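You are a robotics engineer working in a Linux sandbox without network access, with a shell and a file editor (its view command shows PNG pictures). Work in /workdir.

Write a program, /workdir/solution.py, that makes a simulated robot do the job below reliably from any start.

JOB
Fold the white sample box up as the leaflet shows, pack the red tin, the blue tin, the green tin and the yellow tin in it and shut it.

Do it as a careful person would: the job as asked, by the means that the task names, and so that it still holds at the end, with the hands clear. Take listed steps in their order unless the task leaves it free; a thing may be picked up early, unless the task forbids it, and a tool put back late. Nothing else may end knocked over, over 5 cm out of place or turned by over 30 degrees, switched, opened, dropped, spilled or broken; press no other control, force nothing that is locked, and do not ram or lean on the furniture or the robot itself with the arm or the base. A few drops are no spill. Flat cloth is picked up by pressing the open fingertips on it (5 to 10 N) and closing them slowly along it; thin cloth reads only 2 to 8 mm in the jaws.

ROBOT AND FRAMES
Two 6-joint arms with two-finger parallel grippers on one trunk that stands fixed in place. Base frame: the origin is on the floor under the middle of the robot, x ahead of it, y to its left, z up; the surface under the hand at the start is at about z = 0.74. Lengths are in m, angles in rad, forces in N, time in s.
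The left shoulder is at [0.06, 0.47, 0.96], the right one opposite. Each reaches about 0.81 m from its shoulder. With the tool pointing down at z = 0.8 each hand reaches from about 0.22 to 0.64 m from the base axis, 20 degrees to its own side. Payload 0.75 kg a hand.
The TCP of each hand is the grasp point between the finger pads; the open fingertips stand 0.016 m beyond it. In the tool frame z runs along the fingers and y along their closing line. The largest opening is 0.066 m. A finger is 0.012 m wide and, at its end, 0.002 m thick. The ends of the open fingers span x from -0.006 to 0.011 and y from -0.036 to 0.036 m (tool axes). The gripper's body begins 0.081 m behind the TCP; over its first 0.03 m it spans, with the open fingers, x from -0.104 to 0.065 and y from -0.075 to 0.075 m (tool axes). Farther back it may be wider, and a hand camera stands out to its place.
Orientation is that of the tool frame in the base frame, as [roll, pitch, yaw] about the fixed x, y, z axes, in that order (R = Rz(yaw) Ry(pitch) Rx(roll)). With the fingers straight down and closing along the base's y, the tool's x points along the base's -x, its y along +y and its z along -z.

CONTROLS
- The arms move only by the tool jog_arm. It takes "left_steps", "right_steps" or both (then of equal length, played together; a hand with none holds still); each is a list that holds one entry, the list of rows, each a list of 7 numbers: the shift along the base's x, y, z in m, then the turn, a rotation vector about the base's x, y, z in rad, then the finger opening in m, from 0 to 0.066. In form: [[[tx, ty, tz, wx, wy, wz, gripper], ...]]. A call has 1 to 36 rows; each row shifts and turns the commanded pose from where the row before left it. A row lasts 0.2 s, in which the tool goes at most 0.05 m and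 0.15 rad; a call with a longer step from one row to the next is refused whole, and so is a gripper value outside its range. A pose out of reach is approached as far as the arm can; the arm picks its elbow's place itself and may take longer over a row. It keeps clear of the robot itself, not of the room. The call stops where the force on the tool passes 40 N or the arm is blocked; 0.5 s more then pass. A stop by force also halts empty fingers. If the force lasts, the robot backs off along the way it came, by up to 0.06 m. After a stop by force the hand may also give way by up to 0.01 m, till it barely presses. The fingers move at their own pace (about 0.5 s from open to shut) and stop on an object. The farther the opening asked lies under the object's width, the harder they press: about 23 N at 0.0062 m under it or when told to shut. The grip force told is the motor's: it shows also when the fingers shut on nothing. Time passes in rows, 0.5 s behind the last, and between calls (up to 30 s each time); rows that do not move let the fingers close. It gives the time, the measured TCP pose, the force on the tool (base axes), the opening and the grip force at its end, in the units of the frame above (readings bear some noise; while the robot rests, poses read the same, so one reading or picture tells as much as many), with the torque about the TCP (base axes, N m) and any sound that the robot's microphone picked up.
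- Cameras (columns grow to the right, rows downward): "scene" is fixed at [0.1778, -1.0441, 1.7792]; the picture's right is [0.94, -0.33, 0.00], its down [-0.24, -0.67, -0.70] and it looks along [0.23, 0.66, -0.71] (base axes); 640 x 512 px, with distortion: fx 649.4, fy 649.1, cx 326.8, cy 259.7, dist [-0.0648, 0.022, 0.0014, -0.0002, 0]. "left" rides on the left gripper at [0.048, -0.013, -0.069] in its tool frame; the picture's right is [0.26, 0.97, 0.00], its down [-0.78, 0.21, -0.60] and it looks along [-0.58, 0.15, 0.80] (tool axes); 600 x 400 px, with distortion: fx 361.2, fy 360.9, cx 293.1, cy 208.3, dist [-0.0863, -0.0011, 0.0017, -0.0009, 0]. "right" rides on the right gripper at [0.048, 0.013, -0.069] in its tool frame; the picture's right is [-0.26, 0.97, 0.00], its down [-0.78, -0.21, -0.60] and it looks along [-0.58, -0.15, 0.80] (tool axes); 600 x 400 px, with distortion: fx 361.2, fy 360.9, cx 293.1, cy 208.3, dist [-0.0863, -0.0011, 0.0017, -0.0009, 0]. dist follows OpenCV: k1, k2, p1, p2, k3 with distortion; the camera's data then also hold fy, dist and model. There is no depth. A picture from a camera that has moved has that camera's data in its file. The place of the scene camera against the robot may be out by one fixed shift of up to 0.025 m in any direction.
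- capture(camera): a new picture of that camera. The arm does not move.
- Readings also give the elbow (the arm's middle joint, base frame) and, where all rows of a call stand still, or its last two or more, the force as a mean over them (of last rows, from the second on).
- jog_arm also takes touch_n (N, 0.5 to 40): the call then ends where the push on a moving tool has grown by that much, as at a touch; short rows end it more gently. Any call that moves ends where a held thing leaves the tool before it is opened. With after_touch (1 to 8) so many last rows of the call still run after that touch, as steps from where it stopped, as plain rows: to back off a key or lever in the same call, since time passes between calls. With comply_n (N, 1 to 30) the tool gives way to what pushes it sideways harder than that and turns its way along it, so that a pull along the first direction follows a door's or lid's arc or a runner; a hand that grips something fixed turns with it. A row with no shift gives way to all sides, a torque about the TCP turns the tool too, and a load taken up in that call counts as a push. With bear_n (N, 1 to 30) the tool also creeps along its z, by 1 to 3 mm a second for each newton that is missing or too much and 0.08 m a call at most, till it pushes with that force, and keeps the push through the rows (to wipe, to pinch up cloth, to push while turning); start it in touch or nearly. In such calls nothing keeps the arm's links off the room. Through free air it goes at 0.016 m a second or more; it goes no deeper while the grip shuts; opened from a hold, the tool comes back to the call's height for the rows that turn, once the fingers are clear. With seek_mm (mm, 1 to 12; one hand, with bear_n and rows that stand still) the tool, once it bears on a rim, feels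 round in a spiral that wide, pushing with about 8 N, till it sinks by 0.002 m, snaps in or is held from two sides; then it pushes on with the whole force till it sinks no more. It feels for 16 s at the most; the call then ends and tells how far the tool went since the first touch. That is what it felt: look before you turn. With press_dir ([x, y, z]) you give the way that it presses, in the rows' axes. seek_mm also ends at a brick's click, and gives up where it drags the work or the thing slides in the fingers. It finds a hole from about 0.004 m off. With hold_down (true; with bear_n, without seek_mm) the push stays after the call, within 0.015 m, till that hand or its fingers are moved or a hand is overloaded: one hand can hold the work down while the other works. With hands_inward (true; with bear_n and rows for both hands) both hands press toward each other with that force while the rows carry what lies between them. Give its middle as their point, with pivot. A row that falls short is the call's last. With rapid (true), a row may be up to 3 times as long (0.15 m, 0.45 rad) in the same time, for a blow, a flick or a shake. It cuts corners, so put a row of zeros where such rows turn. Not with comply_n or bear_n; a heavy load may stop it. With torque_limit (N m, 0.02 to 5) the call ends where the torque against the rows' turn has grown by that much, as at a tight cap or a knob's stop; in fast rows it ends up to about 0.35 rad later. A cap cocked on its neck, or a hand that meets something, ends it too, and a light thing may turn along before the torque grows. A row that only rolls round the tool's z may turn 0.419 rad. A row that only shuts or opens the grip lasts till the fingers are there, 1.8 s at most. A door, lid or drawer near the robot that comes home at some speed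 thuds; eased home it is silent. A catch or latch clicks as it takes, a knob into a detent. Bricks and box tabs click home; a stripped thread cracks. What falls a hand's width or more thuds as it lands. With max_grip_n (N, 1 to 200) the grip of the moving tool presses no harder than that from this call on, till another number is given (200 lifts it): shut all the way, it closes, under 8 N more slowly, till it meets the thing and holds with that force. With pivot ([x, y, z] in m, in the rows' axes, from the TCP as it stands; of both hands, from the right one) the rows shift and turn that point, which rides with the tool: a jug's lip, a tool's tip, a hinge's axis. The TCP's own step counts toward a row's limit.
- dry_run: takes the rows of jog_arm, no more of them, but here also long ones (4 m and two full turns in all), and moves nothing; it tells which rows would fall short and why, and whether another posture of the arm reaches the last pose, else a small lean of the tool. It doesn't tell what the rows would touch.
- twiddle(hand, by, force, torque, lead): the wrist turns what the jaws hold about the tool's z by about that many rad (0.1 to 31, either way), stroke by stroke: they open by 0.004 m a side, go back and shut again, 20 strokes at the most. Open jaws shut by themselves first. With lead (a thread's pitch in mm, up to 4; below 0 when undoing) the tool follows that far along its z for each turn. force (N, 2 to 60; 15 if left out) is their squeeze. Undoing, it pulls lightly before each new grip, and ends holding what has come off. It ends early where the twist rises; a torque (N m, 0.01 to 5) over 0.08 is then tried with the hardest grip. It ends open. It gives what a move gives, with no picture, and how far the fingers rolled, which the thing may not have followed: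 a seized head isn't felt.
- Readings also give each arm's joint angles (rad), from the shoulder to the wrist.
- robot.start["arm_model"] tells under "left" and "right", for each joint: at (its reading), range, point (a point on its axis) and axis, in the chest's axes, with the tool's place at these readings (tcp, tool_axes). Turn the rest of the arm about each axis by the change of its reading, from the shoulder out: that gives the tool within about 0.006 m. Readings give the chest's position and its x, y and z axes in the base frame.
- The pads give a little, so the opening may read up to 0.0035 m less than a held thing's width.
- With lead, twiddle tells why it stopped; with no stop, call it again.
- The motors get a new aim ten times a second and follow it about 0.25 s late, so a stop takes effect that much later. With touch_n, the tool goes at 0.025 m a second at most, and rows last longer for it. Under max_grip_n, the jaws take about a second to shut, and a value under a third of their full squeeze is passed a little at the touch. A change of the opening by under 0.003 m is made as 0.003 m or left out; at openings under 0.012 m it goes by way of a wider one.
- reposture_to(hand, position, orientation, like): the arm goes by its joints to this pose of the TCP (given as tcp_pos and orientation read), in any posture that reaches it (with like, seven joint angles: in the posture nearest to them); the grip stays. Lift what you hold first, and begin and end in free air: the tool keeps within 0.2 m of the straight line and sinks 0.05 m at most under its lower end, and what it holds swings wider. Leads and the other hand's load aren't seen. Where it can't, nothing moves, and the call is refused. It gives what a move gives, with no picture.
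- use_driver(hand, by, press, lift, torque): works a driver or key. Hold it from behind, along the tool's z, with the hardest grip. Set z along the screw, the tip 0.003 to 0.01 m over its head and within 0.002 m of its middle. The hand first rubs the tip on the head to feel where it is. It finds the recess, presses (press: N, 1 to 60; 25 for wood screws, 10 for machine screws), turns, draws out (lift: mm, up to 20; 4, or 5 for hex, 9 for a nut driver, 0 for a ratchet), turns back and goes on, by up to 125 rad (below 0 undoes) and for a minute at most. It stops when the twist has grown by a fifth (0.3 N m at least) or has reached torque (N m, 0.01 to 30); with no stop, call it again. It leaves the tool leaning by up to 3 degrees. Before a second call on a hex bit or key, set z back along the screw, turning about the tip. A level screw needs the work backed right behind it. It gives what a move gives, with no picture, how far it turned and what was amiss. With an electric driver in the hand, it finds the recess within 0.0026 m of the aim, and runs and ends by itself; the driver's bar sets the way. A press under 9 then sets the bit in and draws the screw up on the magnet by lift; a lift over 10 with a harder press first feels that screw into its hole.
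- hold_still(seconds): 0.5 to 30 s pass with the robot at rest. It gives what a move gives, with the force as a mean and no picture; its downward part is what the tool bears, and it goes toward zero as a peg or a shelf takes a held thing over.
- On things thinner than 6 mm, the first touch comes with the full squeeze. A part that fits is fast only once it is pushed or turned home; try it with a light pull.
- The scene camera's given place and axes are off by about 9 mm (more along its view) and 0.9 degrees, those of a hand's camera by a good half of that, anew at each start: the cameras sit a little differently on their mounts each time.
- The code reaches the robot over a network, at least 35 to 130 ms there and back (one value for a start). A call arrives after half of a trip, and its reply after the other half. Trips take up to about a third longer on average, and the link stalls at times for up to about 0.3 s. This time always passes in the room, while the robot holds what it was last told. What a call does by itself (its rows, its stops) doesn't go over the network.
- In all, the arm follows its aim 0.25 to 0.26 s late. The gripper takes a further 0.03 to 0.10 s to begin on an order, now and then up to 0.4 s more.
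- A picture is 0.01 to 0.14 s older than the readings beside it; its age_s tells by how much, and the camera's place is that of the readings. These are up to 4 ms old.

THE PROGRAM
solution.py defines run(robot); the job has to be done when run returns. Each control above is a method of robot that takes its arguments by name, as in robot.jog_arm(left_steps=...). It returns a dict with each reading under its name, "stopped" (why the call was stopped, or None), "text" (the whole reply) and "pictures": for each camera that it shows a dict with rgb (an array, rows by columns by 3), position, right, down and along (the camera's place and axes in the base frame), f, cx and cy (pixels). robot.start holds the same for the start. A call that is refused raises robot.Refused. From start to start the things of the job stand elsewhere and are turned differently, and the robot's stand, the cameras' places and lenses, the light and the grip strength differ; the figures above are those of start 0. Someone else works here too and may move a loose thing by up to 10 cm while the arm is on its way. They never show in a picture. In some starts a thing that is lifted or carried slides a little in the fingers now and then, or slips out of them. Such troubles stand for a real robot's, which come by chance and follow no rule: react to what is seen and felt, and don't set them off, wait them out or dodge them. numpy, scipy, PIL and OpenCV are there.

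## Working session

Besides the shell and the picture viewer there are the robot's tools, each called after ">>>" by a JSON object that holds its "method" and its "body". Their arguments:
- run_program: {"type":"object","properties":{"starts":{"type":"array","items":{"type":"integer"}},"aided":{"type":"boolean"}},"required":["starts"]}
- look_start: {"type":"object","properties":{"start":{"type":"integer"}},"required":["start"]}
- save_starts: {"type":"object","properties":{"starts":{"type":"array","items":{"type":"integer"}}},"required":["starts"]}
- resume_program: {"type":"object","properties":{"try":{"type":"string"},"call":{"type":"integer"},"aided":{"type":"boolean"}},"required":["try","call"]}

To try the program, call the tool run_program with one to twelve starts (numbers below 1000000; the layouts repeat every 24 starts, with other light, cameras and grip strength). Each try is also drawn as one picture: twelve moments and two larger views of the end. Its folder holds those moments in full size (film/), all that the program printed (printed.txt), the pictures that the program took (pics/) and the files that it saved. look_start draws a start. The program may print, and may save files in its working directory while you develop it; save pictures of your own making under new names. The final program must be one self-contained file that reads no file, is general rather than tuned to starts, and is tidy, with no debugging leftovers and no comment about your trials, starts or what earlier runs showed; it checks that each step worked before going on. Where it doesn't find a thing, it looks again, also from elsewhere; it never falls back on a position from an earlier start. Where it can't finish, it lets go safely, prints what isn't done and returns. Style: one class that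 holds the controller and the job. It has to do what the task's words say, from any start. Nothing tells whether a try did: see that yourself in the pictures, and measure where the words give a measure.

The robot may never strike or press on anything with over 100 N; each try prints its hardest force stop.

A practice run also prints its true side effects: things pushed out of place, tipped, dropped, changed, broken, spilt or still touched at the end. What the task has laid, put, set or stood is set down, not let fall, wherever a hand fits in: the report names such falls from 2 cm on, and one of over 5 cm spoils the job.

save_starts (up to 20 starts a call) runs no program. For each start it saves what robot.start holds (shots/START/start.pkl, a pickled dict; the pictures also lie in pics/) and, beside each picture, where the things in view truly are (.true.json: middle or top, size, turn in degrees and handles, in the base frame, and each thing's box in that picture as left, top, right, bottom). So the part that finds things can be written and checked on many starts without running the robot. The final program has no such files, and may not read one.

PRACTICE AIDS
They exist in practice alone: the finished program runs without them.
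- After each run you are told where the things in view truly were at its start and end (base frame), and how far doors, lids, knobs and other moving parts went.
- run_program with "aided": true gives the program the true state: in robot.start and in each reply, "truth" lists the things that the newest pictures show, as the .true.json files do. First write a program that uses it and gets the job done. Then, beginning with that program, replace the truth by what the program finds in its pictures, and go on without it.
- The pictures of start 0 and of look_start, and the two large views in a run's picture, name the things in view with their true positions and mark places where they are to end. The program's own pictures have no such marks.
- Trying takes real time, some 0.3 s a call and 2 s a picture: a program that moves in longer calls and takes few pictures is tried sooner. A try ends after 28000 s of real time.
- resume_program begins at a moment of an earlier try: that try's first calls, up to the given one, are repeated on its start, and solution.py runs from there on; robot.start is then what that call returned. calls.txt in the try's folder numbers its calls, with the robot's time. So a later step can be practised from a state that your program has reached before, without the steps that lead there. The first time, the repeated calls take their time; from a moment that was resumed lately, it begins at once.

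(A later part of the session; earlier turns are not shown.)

```bash
cd /workdir; sed -n 1,300p dev/fold.py
```

```text
    # ------------------------------------------------------------------ handling the box

    @staticmethod
    def finger_at(point, axes, toward, opening=OPEN):
        """The pose that has one fingertip at a point and the other one toward a direction from it."""
        return point + axes[:, 1] * np.sign(axes[:, 1] @ toward) * opening / 2, axes, opening

    def corner_at(self, point, axes, toward, opening=OPEN):
        """The pose that has the lower corner of one fingertip at a point."""
        return self.finger_at(point + CORNER * axes[:, 0] * np.sign(axes[2, 0]), axes, toward, opening)

    @staticmethod
    def shifted(pose, shift):
        return pose[0] + shift, *pose[1:3], 0 * Z

    @staticmethod
    def dwell(pose, seconds):
        return [pose] * round(seconds / ROW)

    def work(self, hand, poses, step=0.006, **options):
        """Moves one hand while the other one, if it holds the box down, bears against its pushes."""
        holder = OTHER[hand]
        tracks = {hand: self.line(hand, poses, step)}
        if self.force[holder][2] == -HOLD:
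            tracks[holder] = [(self.goal[holder], self.grip[holder], -HOLD * Z - force * [0.7, 0.7, 0])
                              for _, _, force in tracks[hand]]
        self.drive(tracks, **options)

    def perform(self, hand, wishes, path, step=0.006, moving=None):
        """Goes to the start of path(axes) and along it, with the first wished axes that suit; returns them."""
        axes = self.choose(hand, wishes, path, moving)
        poses = path(axes)
        self.travel(hand, *poses[0][:3])
        self.work(hand, poses[1:], step)
        return axes

    def lift_off(self, hand, height=0.05):
        place, axes = self.tip(hand, self.goal[hand])
        self.move(hand, (place, axes, self.grip[hand], 0 * Z), (place + 0.006 * Z, axes), (place + height * Z, axes),
                  step=0.012)

    def back_off(self, first):
        """After a stop, lets go of the card and draws the hands back along their fingers, but for one that holds."""
        for hand in (first, OTHER[first]):
            place, axes = self.tip(hand)
            near = self.free_gap(hand, self.joints(hand), self.grip[hand], self.card_points()) < 0.02
            if near and not self.force[hand].any():
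                opening = min(self.reading[hand + "_grip_width"] + 0.012 * (hand == first), OPEN)
                with contextlib.suppress(Stopped):
                    self.move(hand, *self.dwell((place, axes, max(opening, 0), 0 * Z), 0.6),
                              (place - 0.04 * axes[:, 2] + 0.01 * Z, axes))

    def dragging(self, places, axes):
        """Poses that come down on the card with the shut fingers, drag it through some places and rise again."""
        pulls = 2.5 * self.unit(np.gradient(places, axis=0))
        first, last = (places[0], axes, 0, -7 * Z), (places[-1], axes, 0, -7 * Z)
        return [self.shifted(first, 0.06 * Z), self.shifted(first, 0.006 * Z), self.shifted(first, 0),
                *self.dwell(first, 0.6), *((place, axes, 0, pull - 7 * Z) for place, pull in zip(places, pulls)),
                *self.dwell(last, 0.6), self.shifted(last, 0), self.shifted(last, 0.06 * Z)]

    def reaching(self, hand, place, tilt):
        """Tool axes that lean away from a hand's shoulder toward a place, the best first."""
        x, y, _ = place - SHOULDER[hand]
        return self.around(np.degrees(np.arctan2(y, x) - self.box_yaw()), tilt, (30, 20))

    def slide_blank(self):
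        """Drags the blank under the fingertips, by both its ends, to its working place."""
        middle, yaw = self.at(0, 0, 2), self.box_yaw()
        shift = np.r_[self.bench - middle[:2], 0]
        shares = np.linspace(0, 1, int((np.linalg.norm(shift) + 0.25 * abs(yaw)) / 0.005) + 4)
        flat = self.on("inner", (0, -163, -1.5))[2] < TABLE + 0.009
        tracks = {}
        self.park("left")
        for hand, y in (("right", -142 if flat else -20), ("left", 260)):
            places = [middle + shift * [share, min(1.5 * share, 1), 0]
                      + self.turn(-Z * yaw * share) @ (self.at(0, y, 2) - middle) for share in shares]
            path = functools.partial(self.dragging, np.array(places))
            poses = path(self.choose(hand, self.reaching(hand, np.mean(places, axis=0), 25), path))
            self.travel(hand, *poses[0][:3])
            tracks[hand] = self.line(hand, poses[1:], 0.01)
        self.drive(tracks)

    def slide_tray(self):
        """Draws the box by its locked front wall to its working place."""
        place, back = self.at(0, -78, 24), self.turn(-Z * self.box_yaw())
        end = np.r_[self.bench, self.box_place[2]] + back @ (place - self.box_place)

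        def path(axes):
            return [(place + 0.04 * Z, axes, 0.035), (place, axes, 0.035), *self.dwell((place, axes, 0.006), 1),
                    *self.dwell((end, back @ axes, 0.006), 0.6), *self.dwell((end, back @ axes, 0.035), 1),
                    (end + 0.04 * Z, back @ axes, 0.035)]

        self.park("left")
        self.perform("right", self.around(0, 10, (0, 10)), path)

    def place_box(self, hand):
        """Looks at the box, and slides it to its working place, square to the robot, if it is not there."""
        for allowed in (0.009, 0.009, 0.012, 0.015, 0.02, 0.025):
            self.park(OTHER[hand])
            self.look(hand)
            if np.abs(self.box_place[:2] - self.bench).max() < allowed and abs(self.box_yaw()) < 7 * allowed:
                return
            try:
                self.slide_tray() if self.front_rolled() else self.slide_blank()
                self.box_place, self.box_axes = np.r_[self.bench, TABLE + CARD / 2], np.eye(3)
            except Stopped:
                self.back_off("right")
        raise Unfinished("the box could not be slid to where both hands reach it")

    def holds(self, hand, x, y):
        miss = np.abs(self.tip(hand)[0] - self.at(x, y, 5))
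        return self.force[hand].any() and np.all(miss < [0.015, 0.015, 0.008]) and abs(self.box_yaw()) < 0.18

    def hold(self, hand, x, y):
        """Holds the box's floor down with the shut fingers."""
        if self.holds(hand, x, y):
            return
        if self.force[OTHER[hand]].any():
            self.clear()
        self.park(OTHER[hand])
        if self.force[hand].any():
            self.lift_off(hand, 0.07)
        self.place_box(hand)
        self.park(OTHER[hand])
        place = self.at(x, y, 2)
        self.perform(hand, self.around(-80 * SIDE[hand], 40),
                     lambda axes: [(place + height * Z, axes, 0) for height in (0.06, 0.006, 0.002, 0)], 0.01)
        self.press(hand, -HOLD * Z)

    def pull_cloth(self, hand, place):
        """Pinches the cloth beside the blank and pulls it away."""
        def path(axes):
            pinch = [(place, axes, opening, -5 * Z) for opening in np.linspace(OPEN, 0, 8)]
            end = place + 0.07 * X + 0.012 * Z
            return [self.shifted(pinch[0], 0.06 * Z), self.shifted(pinch[0], 0.008 * Z), *self.dwell(pinch[0], 0.6),
                    *pinch, *self.dwell(pinch[-1], 1), self.shifted(pinch[-1], 0.006 * Z),
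                    *self.dwell((end, axes, 0, 5 * X), 1), *self.dwell((end, axes, OPEN, 0 * Z), 1),
                    (end + 0.07 * Z, axes, OPEN)]

        self.perform(hand, self.around(-20 * SIDE[hand], 35, (20, 15)), path)

    def free_blank(self):
        """Pulls a cloth that lies on the blank's far edge, or under it, back to its own side of the table."""
        for _ in range(5):
            self.park("right")
            self.look("left")
            views = []
            for y, azimuth in ((150, -10), (50, -35), (-40, -50)):
                self.point_camera("left", self.at(130, y, 0), azimuth, 25, 0.3)
                views.append(self.snap("left"))
            cloth, apart = self.find_cloth(views)
            bare = cloth[apart > 0.016]
            if np.sum(apart < 0.012) < 3 or not len(bare):
                return
            nearest = np.argsort(np.linalg.norm(bare - cloth[apart.argmin()], axis=1))[:20]
            x, y, _ = self.in_box(bare[nearest].mean(0))
            hand = "left" if y > -10 else "right"
            try:
                self.hold(OTHER[hand], -50, np.clip(y, -50, 50))
                self.look(hand)
                self.pull_cloth(hand, self.at(x, y, 2))
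            except Stopped:
                self.back_off(hand)
            self.clear()

    def achieve(self, what, hand, spot, panels, plan, *arguments, tries=6):
        """With the box held down at a spot, looks at it and does to some panels what plan() names, till that is None.

        A move that has to be repeated is made with more force, and one that was stopped with less.
        """
        self.effort, last = dict.fromkeys(HANDS, 1.0), None
        for attempt in range(tries + 1):
            try:
                self.hold(OTHER[hand], *spot)
                self.look(hand)
                action = plan()
                if action is None:
                    return
                if attempt < tries and self.holds(OTHER[hand], *spot):
                    self.effort[hand] *= 1.12 if action == last else 1
                    self.touched, last = panels, action
                    action(hand, *arguments)
            except Stopped:
                last = None
                self.back_off(hand)
        raise Unfinished(what)

    # ------------------------------------------------------------------ sides and ears

    def side_wishes(self, hand, sign, tilt=30):
        lean = self.turn(self.box_axes[:, 1] * np.radians(6 * sign))
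        return [lean @ axes for axes in self.around(-90 * SIDE[hand], tilt, (0, 10))]

    def pry_side(self, hand, name, sign):
        """Lifts a flat side by the grip of a fingertip's corner on its edge."""
        inward = -sign * self.box_axes[:, 0]

        def pose(axes, depth, angle, push=0, lift=0):
            point = self.on(name, (sign * (130.8 - depth), -58, -1.5), angle)
            return *self.corner_at(point, axes, inward), self.panel_axes(name, angle) @ [-sign * push, 0, lift]

        def path(axes):
            first, last = pose(axes, -6, 0), pose(axes, 0, 50)
            return [self.shifted(first, 0.02 * Z), *self.dwell(first, 0.6), pose(axes, -4, 0, 0, -3),
                    *(pose(axes, 1, *stage) for stage in ((0, 11, -4), (8, 11, 4), (20, 10, 5), (35, 10, 6), (50, 9, 7))),
                    *self.dwell(pose(axes, 1, 55, 7, 7), 1), last, self.shifted(last, 0.008 * Z - 0.025 * inward)]

        self.perform(hand, self.side_wishes(hand, sign, 40), path, 0.003)
        self.expect({name: 22})

    def sweep_side(self, hand, name, sign):
        """Sweeps a side that is off the table past upright with the inside of a finger."""
        inward, now = -sign * self.box_axes[:, 0], self.angle(name)

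        def pose(axes, angle, push=0):
            point = self.on(name, (sign * 130.8, -45, -1.5), angle) - 0.012 * Z
            if angle > 90:
                point = self.on(name, (sign * 118.8, -45, -1.5), angle)
            point[2] = max(point[2], TABLE + 0.001)
            return *self.finger_at(point, axes, inward), push * self.face(name, max(angle, 60))

        def path(axes):
            first = pose(axes, now)
            return [self.shifted(first, 0.03 * Z - 0.009 * inward),
                    *self.dwell(self.shifted(first, -0.009 * inward), 0.6), first,
                    *(pose(axes, angle, 5) for angle in np.linspace(now, 125, 10)), *self.dwell(pose(axes, 125, 5), 1),
                    pose(axes, 90), pose(axes, 50), self.shifted(pose(axes, 50), 0.035 * Z)]

        self.perform(hand, self.side_wishes(hand, sign), path, 0.005)
        self.expect({name: 65})

    def crease_side(self, hand, name, sign):
        """Presses a side nearly flat onto the floor, so that it springs back to upright."""
        inward, now = -sign * self.box_axes[:, 0], self.angle(name)

        def pose(axes, angle, push=0, off=0):
            point = self.on(name, (sign * 121, -45, -1.5), angle) - off * inward
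            return *self.corner_at(point, axes, inward, 0.02 + off), push * self.face(name, angle)

        def path(axes):
            first, last = pose(axes, now, 0, 0.012), pose(axes, 85, 0, 0.008)
            return [self.shifted(first, 0.03 * Z), first, pose(axes, max(now, 90), 2),
                    pose(axes, 120, 4), *(pose(axes, *stage) for stage in np.linspace((135, 5), (160, 12), 25)),
                    *self.dwell(pose(axes, 160, 12), 5), pose(axes, 135), pose(axes, 100), pose(axes, 85), last,
                    self.shifted(last, 0.03 * Z)]

        self.perform(hand, self.side_wishes(hand, sign), path, 0.005)
        self.expect({name: 88, name.replace("side", "front ear"): -42, name.replace("side", "back ear"): -42})

    def lift_side(self, which):
        name = "side " + which
        self.achieve(f"the {which} side does not come off the table", "right", (0, -35), (name,),
                     lambda: self.pry_side if self.angle(name) < 11 else None, name, -SIDE[which])

    def fold_side(self, which):
        name = "side " + which

        def plan():
            return self.sweep_side if self.angle(name) < 50 else self.crease_side if self.angle(name) < 84 else None

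        self.achieve(f"the {which} side is not upright", "right", (0, -3),
                     (name, "front ear " + which, "back ear " + which), plan, name, -SIDE[which])

    def turn_ear(self, hand, name, side):
        """Pinches an ear from above and turns it well past square."""
        x, y = np.sign(self.outlines[self.names.index(name)].mean(0))
        first = max(self.angle(name), -10)

        def pose(axes, ear, wall, opening=0.001):
            return (self.on(name, (x * 119, y * 105, 0), {name: ear, side: wall}),
                    axes @ self.turn(-Z * np.radians(x * y * max(ear, -10))), opening)

        def path(axes):
            start, end = pose(axes, self.angle(name), self.angle(side), 0.04), pose(axes, 85, 90, 0.03)
            return [self.shifted(start, 0.03 * Z), *self.dwell(start, 0.4),
                    *self.dwell(pose(axes, first, self.angle(side)), 0.8),
                    *(pose(axes, ear, 84) for ear in np.linspace(first, 148, 9)[1:]),
                    *self.dwell(pose(axes, 148, 84), 4), pose(axes, 125, 85), pose(axes, 105, 86), pose(axes, 85, 90),
                    *self.dwell(end, 0.8), self.shifted(end, 0.03 * Z)]

        away = self.unit((self.on(name, (x * 119, y * 78, 0)) - SHOULDER[hand]) * [1, 1, 0])
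        self.perform(hand, [self.tool_axes(lean * away - Z, self.box_axes[:, 0]) for lean in (0, 0.05, 0.1, 0.15)], path)
        self.expect({name: 85})

    def fold_ear(self, end, which):
        name, side = f"{end} ear {which}", "side " + which
        hand, spot = ("right", (30, 62)) if end == "front" else ("left", (30, -58))
        self.achieve(f"the {which} {end} ear is not folded in", hand, spot, (side, name),
                     lambda: self.turn_ear if self.angle(name) < 74 else None, name, side, tries=4)

    # ------------------------------------------------------------------ the double front wall

    @staticmethod
    def front_at(angles):
        return dict(zip(FRONT, angles))

    def front_rolled(self):
        return sum(self.angle(name) for name in FRONT) > 240
```

```bash
cd /workdir; sed -n 300,545p dev/fold.py
```

```text
    def pry_front(self, hand):
        """Lifts the inner wall's edge off the table by the grip of a fingertip's corner."""
        inward = self.box_axes[:, 1]

        def pose(axes, depth, angle, push=0, lift=0):
            angles = self.front_at((0, 0.55 * angle, 0.45 * angle))
            return (*self.corner_at(self.on("inner", (0, depth - 163, -1.5), angles), axes, inward),
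                    self.panel_axes("inner", angles) @ [0, push, lift])

        def path(axes):
            first, last = pose(axes, -6, 0), pose(axes, 1, 70)
            return [self.shifted(first, 0.03 * Z), *self.dwell(first, 0.6), pose(axes, -4, 0, 0, -3),
                    pose(axes, 1, 0, 10, -4), *(pose(axes, 1, angle, 10, 5) for angle in (8, 20, 35, 50)),
                    *self.dwell(pose(axes, 1, 70, 10, 5), 2.4), last, self.shifted(last, -0.025 * inward)]

        lean = self.turn(self.box_axes[:, 0] * np.radians(8))
        self.perform(hand, [lean @ axes for axes in self.around(0, 5, (0, 10))], path, 0.003)
        self.expect(self.front_at((2, 20, 8)))

    def raise_front(self, hand):
        """Gets a fingertip under the lifted edge and pushes the front wall up."""
        inward = self.box_axes[:, 1]
        under = self.on("inner", (0, -149.5, -1.5)) * [1, 1, 0] + (TABLE + 0.003) * Z

        def pose(axes, angles, push=2.5):
            angles = self.front_at(angles)
            return (*self.finger_at(self.on("inner", (0, -147.5, -1.5), angles), axes, inward, 0.036),
                    push * self.face("inner", angles))

        def path(axes):
            first, last = self.finger_at(under, axes, inward, 0.036), pose(axes, (45, 15, 6), 0)
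            return [self.shifted(first, 0.04 * Z - 0.02 * inward),
                    *self.dwell(self.shifted(first, -0.02 * inward), 0.6), first,
                    *(pose(axes, angles) for angles in ((20, 25, 10), (45, 30, 12), (70, 30, 12))),
                    *self.dwell(pose(axes, (88, 32, 12)), 3), pose(axes, (70, 20, 8), 0), last,
                    self.shifted(last, 0.05 * Z)]

        self.perform(hand, [self.box_axes @ self.pointing(90, 40, 90)], path, 0.005)
        self.expect(self.front_at((50, 26, 4)))

    def roll_front(self, hand):
        """Rolls the inner wall over the ears with one finger while the other one backs the front wall."""
        across, inward, _ = self.box_axes.T
        now = [self.angle(name) for name in FRONT]

        def between(axes, near, far):
            closing = self.unit(far - near)
            return ((near + far) / 2, self.tool_axes(np.cross(closing, across), closing * (axes[:, 1] @ inward)),
                    np.linalg.norm(far - near))

        def behind(axes, angles, off=0):
            far = self.on("inner", (0, -152.5, -1.5 - off), self.front_at(angles))
            return between(axes, far - 0.04 * self.unit(inward + Z), far)

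        def astride(axes, angles, height, off):
            total, angles = sum(angles), self.front_at(angles)
            push = self.unit(self.face("inner", angles) * [1, total < 180, 1])
            return (*between(axes, self.on("front", (0, -81.5 - height, -1.5 - off), angles),
                             self.on("inner", (0, -152.5, -1.5), angles)),
                    push * np.interp(total, [140, 180, 220, 260], [3, 5, 4, 0]))

        def path(axes):
            first = behind(axes, now if sum(now) < 110 else (now[0], 25, 5), 14)
            return [self.shifted(first, 0.03 * Z), first, behind(axes, (max(now[0], 55), 28, 5)),
                    behind(axes, (max(now[0], 72), 32, 6)),
                    *(astride(axes, angles, height, off) for *angles, height, off in (
                        (85, 42, 8, 30, 4), (86, 60, 10, 26, 3), (86, 78, 12, 22, 2), (86, 95, 14, 20, 2),
                        (87, 97, 28, 18, 1), (88, 96, 42, 17, 1))),
                    *(self.over_front(axes, *stage) for stage in (
                        (15, 26, 4), (5.5, 26, 3), (5.5, 26, 3), (5.5, 26, 0), (6, 21, -1), (6, 21, -1),
                        (7, 17, -2), (7, 17, -2), (7, 13, -2), (7, 10, 0)))]

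        return self.perform(hand, self.around(0, 0, (0, 0)), path, 0.004, "front")

    def over_front(self, axes, height, opening, push):
        """The pose with the fingers straight down on both sides of the front wall, the outer one against it."""
        return (self.at(0, opening / 2 - 83.5, height), self.tool_axes(self.box_axes @ [0, -0.04, -1], axes[:, 1]),
                opening / 1000, -push * Z)

    def lock_front(self, hand):
        """Squeezes the rolled wall together, then pushes it down with a light grip until its tabs click."""
        if not self.front_rolled():
            axes = self.roll_front(hand)
        else:
            axes = self.perform(hand, self.around(0, 0, (0, 0)), lambda axes: [
                self.shifted(self.over_front(axes, height, 50, 0), -0.006 * self.box_axes[:, 1]) for height in (60, 7)])
        place, axes = self.over_front(axes, 7, 10, 0)[:2]
        self.work(hand, self.dwell((place, axes, 0, 0 * Z), 2.4))
        try:
            self.move(hand, (place, axes, 0, -4 * Z), rest=2, max_grip_n=5)
            for push in (8, 14):
                self.move(hand, (place - 0.004 * Z, axes, 0, -push * Z), rest=2)
        finally:
            self.move(hand, (place, axes, 0.03, 0 * Z), rest=3, max_grip_n=200)
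        self.lift_off(hand)
        self.expect(self.front_at((89, 82, 97)) | {name + which: 90 for name in ("side ", "front ear ")
                                                   for which in HANDS})

    def fold_front(self):
        def plan():
            if self.clicks > 1 and sum(self.angle(name) for name in FRONT) > 255:
                return None
            if self.angle("front") > 30:
                return self.lock_front
            return self.pry_front if self.on("inner", (0, -163, -1.5))[2] < TABLE + 0.009 else self.raise_front

        self.clicks = 0
        self.achieve("the front wall is not locked", "right", (0, 50), FRONT, plan, tries=9)

    # ------------------------------------------------------------------ back wall, wings and flap

    @staticmethod
    def lid_at(back, lid, flap=None):
        return {"back": back, "lid": lid} | ({} if flap is None else {"flap": flap})

    def pry_lid(self, hand):
        """Lifts the flat lid by a fingertip on the edge of its flap."""
        def pose(axes, depth, angle, push=0.0, lift=0):
            angles = self.lid_at(0, angle, 0)
            lean = self.turn(self.box_axes[:, 0] * np.radians(-np.interp(angle, [0, 12, 55, 85], [13, 30, 22, 5])))
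            return (*self.finger_at(self.on("flap", (0, 300.5 - depth, -1.5), angles), lean @ axes, -Y),
                    self.panel_axes("lid", angles) @ [0, -push, lift])

        def lift(axes):
            return [self.shifted(pose(axes, -6, 0), 0.03 * Z), *self.dwell(pose(axes, -6, 0), 0.6),
                    pose(axes, -4, 0, 0, -3), pose(axes, 1, 0, 7, -4), pose(axes, 1, 2, 7, 1), pose(axes, 1, 6, 5, 1)]

        axes = self.perform(hand, self.around(0, 0, (0, 10)), lift, 0.003)
        self.work(hand, [*(pose(axes, 2, angle, 2, 1) for angle in (12, 25, 45, 65)),
                         *self.dwell(pose(axes, 2, 85, 2, 1), 3.6), pose(axes, 0, 85), pose(axes, -25, 80)], 0.008)
        self.expect(self.lid_at(0, 40))

    def pull_lid(self, hand):
        """Pinches the lid from its end and pulls the back wall off the table by it."""
        now = self.angle("back"), self.angle("lid")

        def pose(axes, back, lid, opening=0.0, pull=0, y=262):
            angles = self.lid_at(back, lid)
            lid_axes = self.panel_axes("lid", angles)
            return (self.on("lid", (0, y, 0), angles), lid_axes @ self.panel_axes("lid").T @ axes, opening,
                    pull * lid_axes[:, 1])

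        def path(axes):
            return [pose(axes, *now, OPEN, 0, 320), pose(axes, *now, OPEN), *self.dwell(pose(axes, *now), 0.8),
                    pose(axes, 5, 50, 0, 4), pose(axes, 25, 48, 0, 5), pose(axes, 45, 40, 0, 5),
                    *self.dwell(pose(axes, 65, 30, 0, 6), 3.6), pose(axes, 55, 25), pose(axes, 35, 27),
                    *self.dwell(pose(axes, 35, 27, 0.05), 0.8), pose(axes, 35, 27, 0.05, 0, 320)]

        self.perform(hand, [self.tool_axes(-self.panel_axes("lid")[:, 1], self.face("lid"))], path, 0.008, "back")
        self.expect(self.lid_at(30, 33))

    def push_back(self, hand):
        """Slides the shut fingers down behind the lid and pushes the back wall upright."""
        now = self.angle("back")
        axes = self.box_axes @ self.pointing(-90, 38, 180)

        def pose(name, y, back, lid, off=5, push=0):
            angles = self.lid_at(back, lid)
            return self.on(name, (0, y, -off), angles), axes, 0, push * self.face(name, angles)

        self.travel(hand, *pose("lid", 325, now, self.angle("lid"), 40)[:3])
        self.work(hand, [pose("lid", 255, now, self.angle("lid"), 15), pose("lid", 220, now, 80 - now),
                         pose("lid", 140, now, 80 - now, 8), pose("back", 120, now, 0, 12),
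                         pose("back", 114, now + 10, 0, 7, 3), pose("back", 112, 70, 0, 5, 4),
                         *self.dwell(pose("back", 110, 90, 0, 5, 6), 4.6), pose("back", 112, 70, 0),
                         (self.at(0, 170, 50), axes), (self.at(0, 260, 90), axes)], 0.008)
        self.expect(self.lid_at(45, 25))

    def fold_back(self):
        def plan():
            if self.angle("back") + self.angle("lid") < 20:
                return self.pry_lid
            return self.pull_lid if self.angle("back") < 18 else self.push_back if self.angle("back") < 38 else None

        self.achieve("the back wall is not folded up", "left", (0, 12), ("back", "lid", "flap"), plan, tries=8)

    def twist(self, hand, name, point, bent, rest, lean=0):
        """Pinches a wing or the flap from the lid's end and turns it to the angles bent, then back to those of rest."""
        start = {panel: self.angle(panel) for panel in bent}

        def pose(axes, angles, opening=0.001):
            share = (angles[name] - start[name]) / (bent[name] - start[name])
            turn = self.panel_axes(name, angles) @ self.turn(Z * np.radians(lean) * share) @ self.panel_axes(name).T
            return self.on(name, point, angles), turn @ axes, opening

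        def turning(axes, first, last, count):
            return [pose(axes, {panel: first[panel] + (last[panel] - first[panel]) * k / count for panel in first})
                    for k in range(1, count + 1)]

        def path(axes):
            first, last = pose(axes, start, 0.05), pose(axes, rest, 0.03)
            return [self.shifted(first, -0.035 * axes[:, 2]), *self.dwell(first, 0.4),
                    *self.dwell(pose(axes, start), 0.8), *turning(axes, start, bent, 9),
                    *self.dwell(pose(axes, bent), 3), *turning(axes, bent, rest, 4), *self.dwell(last, 0.8),
                    self.shifted(last, -0.045 * last[1][:, 2])]

        self.perform(hand, [self.tool_axes(-self.panel_axes(name)[:, 1], self.face(name))], path, 0.008, "back")
        self.expect(rest)

    def clip_wing(self, hand, name, sign):
        """Squeezes a half-folded wing flat onto the lid, so that it springs back to square."""
        now, upright = self.angle(name), {"lid": 82 - self.angle("back")}

        def pose(axes, wing, inset, off=0, lid=upright):
            angles = lid | {name: wing}
            near = self.on("lid", (sign * (87.2 - inset), 240, -1.5 - off), angles)
            far = self.on(name, (sign * 109, 240, -1.5 - off), angles)
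            down, closing = -self.panel_axes("lid", angles)[:, 1], self.unit(far - near)
            inward = sign * np.cross(down, closing)
            tool = self.tool_axes(down + 0.29 * inward, closing * axes[1, 1])
            return ((near + far) / 2 - CORNER * tool[:, 0] * np.sign(tool[:, 0] @ inward), tool,
                    np.linalg.norm(far - near))

        def path(axes):
            first, flat = pose(axes, now, 8, 12, {}), pose(axes, 175, 22)[:2]
            away = self.shifted(first, -0.03 * first[1][:, 2])
            return [away, first, pose(axes, now, 8, 0, {}), pose(axes, now, 8),
                    *(pose(axes, wing, np.interp(wing, [now, 150], [8, 22])) for wing in np.linspace(now, 165, 9)[1:]),
                    *self.dwell((*flat, 0), 4), *self.dwell((*flat, 0.02), 0.6),
                    *(pose(axes, wing, 18, 6) for wing in (140, 115, 90)), away]

        self.perform(hand, self.around(0, 0, (0, 0)), path, 0.006, "back")
        self.expect({name: 95, "lid": 32})

    def twist_wing(self, hand, name, sign):
        self.twist(hand, name, (sign * 108, 244, 0), {name: 130}, {name: 74}, -20 * sign)

    def fold_wing(self, which):
        name = "wing " + which

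        def plan():
            return self.twist_wing if self.angle(name) < 55 else self.clip_wing if self.angle(name) < 88 else None

        self.achieve(f"the lid's {which} wing is not folded", "left", (0, 12), ("back", "lid", name), plan,
                     name, -SIDE[which])

    def twist_flap(self, hand):
        self.twist(hand, "flap", (-58, 284, 0), self.lid_at(17, 0, 123), self.lid_at(32, 22, 66))

    def fold_flap(self):
        self.achieve("the lid's flap is not folded", "left", (0, 12), ("back", "lid", "flap"),
                     lambda: self.twist_flap if self.angle("flap") < 45 else None)
```

```bash
cd /workdir; cat dev/pack.py dev/devtail.py dev/lab.py dev/xa.py dev/ed.py dev/f.sh dev/q.sh dev/build.py
```

```text
    # ------------------------------------------------------------------ the tins

    def sight_tins(self, view):
        """Notes where the tins lie that a view shows whole; returns their colours."""
        hue, saturation, value = cv2.split(cv2.cvtColor(cv2.GaussianBlur(view["rgb"], (0, 0), 1), cv2.COLOR_RGB2HSV))
        lens = np.array([[view["f"], 0, view["cx"]], [0, view["fy"], view["cy"]], [0, 0, 1]])
        eye, axes = view["pose"]
        seen = []
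        for colour, (middle, reach, vivid, _) in TINS.items():
            mask = (np.abs((2.0 * hue - middle + 180) % 360 - 180) < reach) & (saturation > 255 * vivid) & (value > 45)
            mask = cv2.morphologyEx(np.uint8(mask), cv2.MORPH_OPEN, np.ones((5, 5)))
            best = 0.8
            for outline in cv2.findContours(mask, cv2.RETR_LIST, cv2.CHAIN_APPROX_NONE)[0]:
                flat = cv2.undistortPoints(np.float32(outline), lens, np.array(view["dist"], float))[:, 0]
                rays = np.c_[flat, np.ones(len(flat))] @ axes.T
                rim = np.float32(eye[:2] + rays[:, :2] * (TIN_LID - eye[2]) / np.minimum(rays[:, 2:], -0.01)) * 1000
                centre, radius = cv2.minEnclosingCircle(rim)
                fill = cv2.contourArea(rim) / (np.pi * radius ** 2)
                if 20 < radius < 32 and fill > best:
                    best, self.tins[colour] = fill, np.array(centre) / 1000
            if best > 0.8:
                seen.append(colour)
        return seen

    def find_tin(self, colour):
        """Looks for a tin where it was last seen, then over the rest of the table."""
        places = [self.tins[colour]] if colour in self.tins else []
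        for place in places + [(0.4, -0.24), (0.56, -0.24), (0.47, -0.16), (0.33, -0.14), (0.4, 0.0), (0.55, -0.05),
                               (0.35, -0.36), (0.52, -0.36)]:
            bearing = np.degrees(np.arctan2(*(place - SHOULDER["right"][:2])[::-1]))
            self.point_camera("right", np.array([*place, TIN_LID]), bearing, 10, 0.27)
            if colour in self.sight_tins(self.snap("right")):
                return
        raise Unfinished(f"the {colour} tin was not found")

    def pick_tin(self, colour, goal):
        """Grips a tin after a last look from close by; returns the tool axes for setting it down, or None."""
        place = np.array([*self.tins[colour], TIN_GRIP])

        def squared(axes):
            return self.turn(Z * (self.box_yaw() + np.pi / 2 - np.arctan2(axes[1, 2], axes[0, 2]))) @ axes

        def path(axes):
            return [(place + 0.05 * Z, axes, OPEN), (place, axes, OPEN), (goal + 0.05 * Z, squared(axes), OPEN),
                    (goal, squared(axes), OPEN)]

        near_box = np.all(np.abs(self.in_box(place)[:2]) < 135)
        wishes = self.around(90, 15, (0, 10)) if near_box else self.reaching("right", place, 20)
        axes = self.choose("right", wishes, path)
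        self.travel("right", place + 0.05 * Z, axes, OPEN)
        if colour not in self.sight_tins(self.snap("right")) or np.linalg.norm(self.tins[colour] - place[:2]) > 0.015:
            return None
        place[:2] = self.tins[colour]
        self.move("right", (place + 0.03 * Z, axes), *self.dwell((place, axes), 0.6),
                  *self.dwell((place, axes, 0.036), 1), step=0.008)
        if self.has_tin():
            return squared(axes)
        self.move("right", *self.dwell((place, axes, OPEN), 0.8), (place + 0.05 * Z, axes), step=0.01)
        return None

    def has_tin(self):
        return self.grip["right"] < 0.04 and 0.042 < self.reading["right_grip_width"] < 0.051

    def put_tin(self, colour, axes):
        """Carries the held tin low over the front wall and sets it down on the floor of the box."""
        x, y = TINS[colour][3]
        place, held = self.tip("right", self.goal["right"])
        self.carrying = True
        self.move("right", (place + 0.024 * Z, held), step=0.008)
        self.look("left", watching=True)
        self.move("right", (place * [1, 1, 0] + CARRY * Z, held), (self.at(x, y - 10, 0) * [1, 1, 0] + CARRY * Z, axes),
                  (self.at(x, y, 32), axes), step=0.012)
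        self.move("right", *self.dwell((self.at(x, y, 6), axes), 0.6))
        self.tins[colour] = self.at(x, y, 0)[:2]
        self.let_tin_go()

    def let_tin_go(self):
        self.carrying = False
        place, axes = self.tip("right", self.goal["right"])
        self.move("right", *self.dwell((place, axes, 0.057, 0 * Z), 1), (place + 0.06 * Z, axes), step=0.01)

    def pack_tin(self, colour):
        x, y = TINS[colour][3]
        for _ in range(7):
            try:
                self.find_tin(colour)
                self.look("left", watching=True)
                if np.linalg.norm(self.tins[colour] - self.at(x, y, 0)[:2]) < 0.009:
                    return
                axes = self.pick_tin(colour, self.at(x, y, 6))
                if axes is not None:
                    self.put_tin(colour, axes)
            except Stopped:
                self.carrying = False
                self.tins[colour] = self.tip("right")[0][:2]
                if self.has_tin():
                    place, axes = self.tip("right")
                    self.move("right", (place * [1, 1, 0] + (TABLE + 0.006) * Z, axes))
                self.let_tin_go()
        raise Unfinished(f"the {colour} tin is not in its place in the box")

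    # ------------------------------------------------------------------ shutting the lid

    def on_lid(self, axes, back, lid, height=60, off=0, push=0, down=0):
        """The pose with one fingertip on the lid, so far from its hinge, and the other one behind the back wall."""
        tilt = min(194 - back - lid, np.interp(back + lid, [80, 125], [50, 62]))
        point = self.on("lid", (0, 120.5 + height, -1.5 - off), self.lid_at(back, lid))
        return (*self.finger_at(point, self.turn(self.box_axes[:, 0] * np.radians(-tilt)) @ axes, Y),
                self.box_axes @ [0, -push, -down])

    def brace_front(self):
        """Puts the shut fingers against the front wall, so that the box cannot slide away."""
        self.perform("right", self.around(90, 35, (0, 10)),
                     lambda axes: [(self.at(0, y, z), axes, 0) for y, z in ((-102, 60), (-102, 24), (-87, 24))], 0.008)

    def lower_lid(self):
        """Brings the lid down until its flap is just over the front wall; returns the hand's axes for on_lid."""
        back, lid = self.angle("back"), self.angle("lid")

        def path(axes):
            stages = [(back, 100 - back, 55), (back, 120 - back, 55), (60, 68, 55, 0, 2), (75, 62, 56, 0, 2),
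                      (88, 60, 58, 0, 2), (90, 68, 60, 0, 2), (90, 77, 60, 0, 1)]
            return [self.on_lid(axes, back, lid, 130, 35), self.on_lid(axes, back, max(lid, 85 - back), 120),
                    *(self.on_lid(axes, *stage) for stage in stages if stage[0] + stage[1] > min(back + lid, 160))]

        axes = self.perform("left", self.around(0, 0, (0, 10)), path, 0.006, "back")
        self.expect(self.lid_at(90, 75))
        return axes

    def tuck_flap(self, lid_axes):
        """Shoves the flap's edge in over the front wall with the right hand, and lets the pressed lid slip it inside."""
        axes, inward = self.tip("right", self.goal["right"])[1], self.box_axes[:, 1]

        def poses(*stages):
            return [(self.at(0, y, z), axes, 0, push * inward) for y, z, push in stages]

        self.move("right", *poses((-100, 26, 0), (-100, 51, 0), (-85, 51, 0), (-76, 51, 2), (-69, 50, 3)),
                  step=0.004, rest=2)
        self.move("left", self.on_lid(lid_axes, 90, 80, 60, 0, 2, 3), self.on_lid(lid_axes, 90, 83, 60, 0, 2, 5), rest=3)
        self.move("right", *poses((-72, 49, 0), (-76, 49, 0), (-84, 50, 0)), step=0.002)
        self.move("right", *poses((-98, 50, 0), (-98, 26, 0), (-87, 24, 0)))
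        self.expect(self.lid_at(90, 85, 93))

    def press_lid(self, axes):
        self.move("left", self.on_lid(axes, 90, 87, 60, 0, 4, 4), *self.dwell(self.on_lid(axes, 90, 90, 60, 0, 4, 10), 6))
        shut = self.on_lid(axes, 90, 90)
        self.move("left", shut, self.shifted(shut, 0.012 * Z + 0.004 * Y), self.shifted(shut, 0.05 * Z + 0.004 * Y))
        self.expect(self.lid_at(87, 93, 86))

    def shut_lid(self):
        for attempt in range(4):
            try:
                self.park("right")
                self.look("left")
                if self.angle("back") + self.angle("lid") > 176 and self.angle("back") > 80:
                    return
                if attempt < 3:
                    self.touched = ("back", "lid", "flap")
                    self.brace_front()
                    axes = self.lower_lid()
                    self.tuck_flap(axes)
                    self.press_lid(axes)
                    self.move("right", (self.at(0, -105, 26),), (self.at(0, -115, 70),), step=0.01)
            except Stopped:
                self.back_off("right")
        raise Unfinished("the lid is not shut")

    # ------------------------------------------------------------------ the job

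    def steps(self):
        yield self.get_ready
        yield self.lay_out
        yield self.bring_blank
        for step, which in itertools.product((self.lift_side, self.fold_side), ("right", "left")):
            yield functools.partial(step, which)
        for end in ("back", "front"):
            for which in ("right", "left"):
                yield functools.partial(self.fold_ear, end, which)
        yield self.fold_front
        self.bench = np.array(BENCH)
        yield self.fold_back
        for which in ("right", "left"):
            yield functools.partial(self.fold_wing, which)
        yield self.fold_flap
        yield self.clear
        for colour in TINS:
            yield functools.partial(self.pack_tin, colour)
        yield self.shut_lid
        yield self.clear


import pickle, copy, time, traceback, base64, zlib
np.set_printoptions(suppress=True, linewidth=200, precision=4)
def rd(v,n=0): 
    a=np.round(np.asarray(v,float),n); return (a.astype(int) if n==0 else a).tolist()
T0=time.time(); MAXSTOP=4; SPLIT=0; HALT=False; CHEAT=False; VIEWS=1
NOSTATE=('robot','log','states','names','parents','creases','outlines','carries','edge_point','edge_out','edge_panel','edge_crease','card_point','card_panel','notes')
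TN={'left side':'side left','right side':'side right','left front ear':'front ear left','right front ear':'front ear right','left back ear':'back ear left','right back ear':'back ear right','front wall':'front','wall top':'rim','inner wall':'inner','back wall':'back','lid':'lid','left lid wing':'wing left','right lid wing':'wing right','tuck flap':'flap','lid flap':'flap'}
SHORT={'side left':'sL','side right':'sR','front ear left':'feL','front ear right':'feR','back ear left':'beL','back ear right':'beR','wing left':'wL','wing right':'wR'}
class Dev(BoxPacker):
    def __init__(s,robot):
        s.log={}; s.states={}; s.n=0; s.notes=[]; s.tr={}
        if STATE:
            st=pickle.loads(zlib.decompress(base64.b64decode(STATE)))
            class R: start=st['reading']
            super().__init__(R); s.robot=robot; s.__dict__.update(st)
            if 'left_tcp_pos' in robot.start:
                d=max(np.abs(np.array(robot.start[h+'_tcp_pos'])-s.reading[h+'_tcp_pos']).max() for h in HANDS)
                if d>0.0005: print('resume differs',d)
                s.reading=robot.start
        else: super().__init__(robot)
        s.log[s.n]=('start',{},dict(robot.start,pictures={})); s.eat(robot.start)
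    def eat(s,r):
        for t in r.get('truth',[]): s.tr[t['name'].replace('white sample box ','')]=dict(t,n=s.n)
    def keep(s):
        st={k:v for k,v in s.__dict__.items() if k not in NOSTATE}
        st['reading']={k:v for k,v in s.reading.items() if k not in('pictures','arm_model','text')}
        s.states[s.n]=copy.deepcopy(st)
    def mark(s,name):
        s.keep(); print(f'== {name} @{s.n} t={s.reading["time_s"]:.0f}')
    def note(s,*a): s.notes.append(f'{s.n}: '+' '.join(map(str,a)))
    def call(s,name,**k):
        r=super().call(name,**k); s.n+=1; s.log[s.n]=(name,k,dict(r,pictures={c:dict(p,rgb=None) for c,p in r.get('pictures',{}).items()})); s.eat(r); s.keep()
        if name!='capture': s.note(*[f"{h[0]}{rd(s.inbox(s.tip(h)[0]))} e{rd((s.tip(h)[0]-s.tip(h,s.goal[h])[0])@s.box_axes*1000)} g{r[h+'_grip_width']*1000:.0f} F{np.linalg.norm(r[h+'_wrist_force']):.0f}" for h in HANDS if h+'_steps' in k],s.truth(),'<'+[f.name for f in traceback.extract_stack() if f.name not in('call','drive','move','press','play','work','perform')][-1])
        for key in r:
            if 'reach' in key: print(s.n,key,r[key])
        if r['stopped']:
            (s.note if 'held thing' in r['stopped'] and not s.carrying else print)(s.n,'STOP',r['stopped'][11:60])
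            s.stops=getattr(s,'stops',0)+('held thing' not in r['stopped'])
            if s.stops>MAXSTOP: raise SystemError('stops')
            if HALT and 'held thing' not in r['stopped']: raise SystemError('stop')
        for key in r:
            if 'sound' in key or 'heard' in key: print(s.n,key,r[key])
        return r
    def refit(s,view):
        if not CHEAT: return super().refit(view)
        s.use_truth(); s.views=getattr(s,'views',0)+1
        return s.views>=(VIEWS if s.touched else 1)
    def look(s,hand,*a,**k):
        s.views=0; s.acted=s.n; super().look(hand,*a,**k)
    def snap(s,hand):
        v=super().snap(hand); s.note('snap',hand,'touched',s.touched); return v
    def work(s,hand,poses,*a,**k):
        if not SPLIT:
            for i in range(10,len(poses)-1):
                if poses[i] is poses[i-10] and poses[i+1] is not poses[i]: super().work(hand,poses[:i-3],*a,**k); return super().work(hand,poses[i:],*a,**k)
            return super().work(hand,poses,*a,**k)
        for i in range(0,len(poses),SPLIT): r=super().work(hand,poses[i:i+SPLIT],*a,**k)
        return r
    def choose(s,hand,wishes,path,moving=None,*a,**k):
        try: return super().choose(hand,wishes,path,moving,*a,**k)
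        except Unfinished:
            o=OTHER[hand]
            for A in(wishes[0],wishes[0]*[-1,-1,1]):
                T=[]
                for p in path(A):
                    grip=p[2]; q=s.joints_for(hand,*p[:2]); T.append([*np.degrees(np.minimum(q-JOINT_LOW,JOINT_HIGH-q)),1000*s.room_gap(s.hand_points(p[:2],grip)[1]),1000*s.hand_distance(s.card_points(moving),p[:2],grip)[1],1000*s.arm_gap({hand:q,o:s.joints(o)},{hand:grip,o:s.grip[o]})])
                print('  why (joints, room, card, arm):',rd(np.min(T,0)),'at',rd(np.argmin(T,0)))
            raise
    def find_cloth(s,views):
        c,a=super().find_cloth(views); s.note('cloth',len(c),(a<0.004).sum(),rd(a.min()*1000) if len(a) else '',rd(c[a.argmin()]*1000) if len(a) else ''); return c,a
    def sight_tins(s,v):
        r=super().sight_tins(v); s.note('tins',[(c,rd((s.tins[c]-s.tr[c+' tin']['centre'][:2])*1000)) for c in r if c+' tin' in s.tr]); return r
    def scene(s): s.call('capture',camera='scene')
    def inbox(s,p): return (p-s.box_place)@s.box_axes*1000+[0,0,1.5]
    def truth(s):
        b=s.tr.get('white sample box')
        if not b: return ''
        return f"box {rd(np.array(b['centre'])*1000)} y{b['yaw']:.0f} t{b['tilt']:.0f} "+' '.join(f"{SHORT.get(TN.get(k,k),TN.get(k,k))}{'' if t['n']==s.n else '?'}={t['now']:.0f}" for k,t in s.tr.items() if 'now' in t and abs(t['now'])>=1)
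    def tell(s,name='',*hands):
        print(s.n,name,*[f"{h[0]}{rd(s.inbox(s.tip(h)[0]),1)} e{rd((s.tip(h)[0]-s.tip(h,s.goal[h])[0])@s.box_axes*1000,1)}" for h in hands],s.truth())
    def use_truth(s):
        for k,t in s.tr.items():
            if k in TN and t['n']>=getattr(s,'acted',0): s.expect({TN[k]:t['now']})
        p,y=s.true_pose(); d,dy,c=getattr(s,'gauge',(np.array([.0028,-.0023,0]),-0.006,np.array([.433,.072,0])))
        s.box_place=c+s.turn(Z*dy)@(p-c)+d; s.box_place[2]=TABLE+CARD/2; s.box_axes=s.turn(Z*(y+dy))
    def true_pose(s):
        b=s.tr['white sample box']; P=[(np.zeros(3),b['centre'])]+[(s.creases[s.names.index(TN[k])][0],t['pivot']) for k,t in s.tr.items() if k in('left side','right side','front wall','back wall') and t['n']==b['n']]
        a,w=np.array(P).transpose(1,0,2); a0,w0=a-a.mean(0),w-w.mean(0); y0=np.radians(b['yaw'])
        y=np.arctan2((a0[:,0]*w0[:,1]-a0[:,1]*w0[:,0]).sum()+0.003*np.sin(y0),(a0*w0)[:,:2].sum()+0.003*np.cos(y0))
        return w.mean(0)-s.turn(Z*y)@a.mean(0),y
    def fit_arms(s,*a):
        r=super().fit_arms(*a); s.note('fit',rd(np.array(r)*100)); return r
    def calibrate(s,views):
        r=super().calibrate(views); s.note('calib',r,len(views))
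        if s.tr: p,y=s.true_pose(); s.gauge=(s.box_place-p,s.box_yaw()-y,p); s.note('gauge',s.gauge)
        for h in HANDS: s.note(h,rd(np.degrees(s.calibration[h][:6]),1),rd(s.calibration[h][6:]*1000,1))
        return r
    def save(s):
        pickle.dump(s.log,open('log.pkl','wb')); pickle.dump(s.states,open('states.pkl','wb')); open('notes.txt','w').write('\n'.join(s.notes)+'\n')
def job(s,first=0,last=99):
    for i,step in enumerate(s.steps()):
        if first<=i<=last:
            s.keep(); name=getattr(step,'__name__',None) or step.func.__name__+str(step.args); s.note('STEP',i,name,round(time.time()-T0),round(time.process_time())); s.marks=getattr(s,'marks','')+f' {i}@{s.n}'
            step()
        if i>=last: break
def run(robot):
    s=Dev(robot)
    try: exp(s)
    except Exception: print('\n'.join(l for l in traceback.format_exc().split('\n') if not l.startswith('    ')).replace('\n  File "solution.py", line','')[-300:])
    finally: print(getattr(s,'marks','')); s.tell(); s.mark('end'); s.save()
import sys,pickle,numpy as np,cv2
sys.path.insert(0,'/workdir/dev')
import build
from vis import mosaic
STATE=''
exec(compile(build.source()+open(build.D+'devtail.py').read(),'/workdir/solution.py','exec'))
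def getlog(run,start='*'): return pickle.load(open(build.rundir(run,start)+'/log.pkl','rb'))
def getstates(run,start='*'): return pickle.load(open(build.rundir(run,start)+'/states.pkl','rb'))
def getdev(run,n,start='*'):
    st=getstates(run,start)[n]
    class R: start=st['reading']
    s=Dev(R); s.__dict__.update(st); return s
def pics(run,start='*',lo=0,hi=9999,cams=None):
    out=[]
    for n,(name,k,r) in getlog(run,start).items():
        if name=='capture' and lo<=n<=hi and (not cams or k['camera'][0] in cams):
            im=r['pictures'][k['camera']]['rgb']; im=getrgb(run,start,n,k['camera']) if im is None else im.copy(); cv2.putText(im,f"{n} {k['camera']}",(5,20),0,0.7,(255,0,0),2); out.append(im)
    return out


import functools,glob,os
@functools.lru_cache(64)
def picfiles(run,start='*'):
    caps=[n for n,(name,k,r) in getlog(run,start).items() if name=='capture']
    fs=sorted(glob.glob(build.rundir(run,start)+'/pics/*.png'),key=lambda f:int(os.path.basename(f).split('_')[0]))
    return dict(zip(caps,fs[-len(caps):]))
def getrgb(run,start,n,cam):
    f=picfiles(run,start)[n]; assert cam in os.path.basename(f)
    return cv2.imread(f)[...,::-1].copy()
_L=functools.lru_cache(16)(getlog); _S=functools.lru_cache(16)(getstates)
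def devat(run,start,n):
    st=copy.deepcopy(_S(run,start)[n])
    class R: start=st['reading']
    s=Dev(R); s.__dict__.update(st); return s
def viewat(s,run,start,n):
    name,k,r=_L(run,start)[n]; h=k['camera']; s.reading=_S(run,start)[n]['reading']
    return s.make_view(h,dict(r['pictures'][h],rgb=getrgb(run,start,n,h)))
def exp(s):
    global CHEAT,VIEWS; CHEAT=True; VIEWS=2
    job(s,0,6)
def sub(p,a,b,new):
    p='/workdir/dev/'+p+'.py'; t=open(p).read(); i=t.index(a); j=t.index(b,i) if b else len(t); open(p,'w').write(t[:i]+new+t[j:])
def rep(p,a,b):
    p='/workdir/dev/'+p+'.py'; t=open(p).read(); assert t.count(a)==1,(a,t.count(a)); open(p,'w').write(t.replace(a,b))
#!/bin/bash
python3 /workdir/dev/fake.py "$@" 2>&1 | grep -e why -e Unf -e '!!' -e Error -e ==
#!/bin/bash
# q.sh RUN START LO HI [names to drop]
grep -v -e '<travel' -e snap -e take_over -e ': fit' -e ': left' -e ': right' /workdir/runs/$(printf %03d $1)_start$2/notes.txt | awk -F: "\$1>=$3 && \$1<=$4" | sed -E "s/ (${5:-zz})\??=-?[0-9]+//g; s/ [a-zA-Z]+\??=-?[12]\b//g; s/ t0//" | cut -c1-${6:-150}
import sys,glob,pickle,base64,zlib,os
D=os.path.dirname(os.path.abspath(__file__))+'/'
PARTS=['core.py','plan.py','see.py','job.py','fold.py','pack.py']
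def source(): return ''.join(open(D+p).read() for p in PARTS)
def rundir(run,start='*'): return sorted(glob.glob(f'/workdir/runs/{int(run):03d}_start{start}'))[0]
if __name__=='__main__':
    state=''
    if len(sys.argv)>2:
        st=pickle.load(open(rundir(sys.argv[2],sys.argv[3])+'/states.pkl','rb'))[int(sys.argv[4])]
        state=base64.b64encode(zlib.compress(pickle.dumps(st))).decode()
    src=source()+open(D+'devtail.py').read()+open(D+sys.argv[1]+'.py').read()+f'STATE={state!r}\n'
    compile(src,'solution.py','exec'); open('/workdir/solution.py','w').write(src)
```

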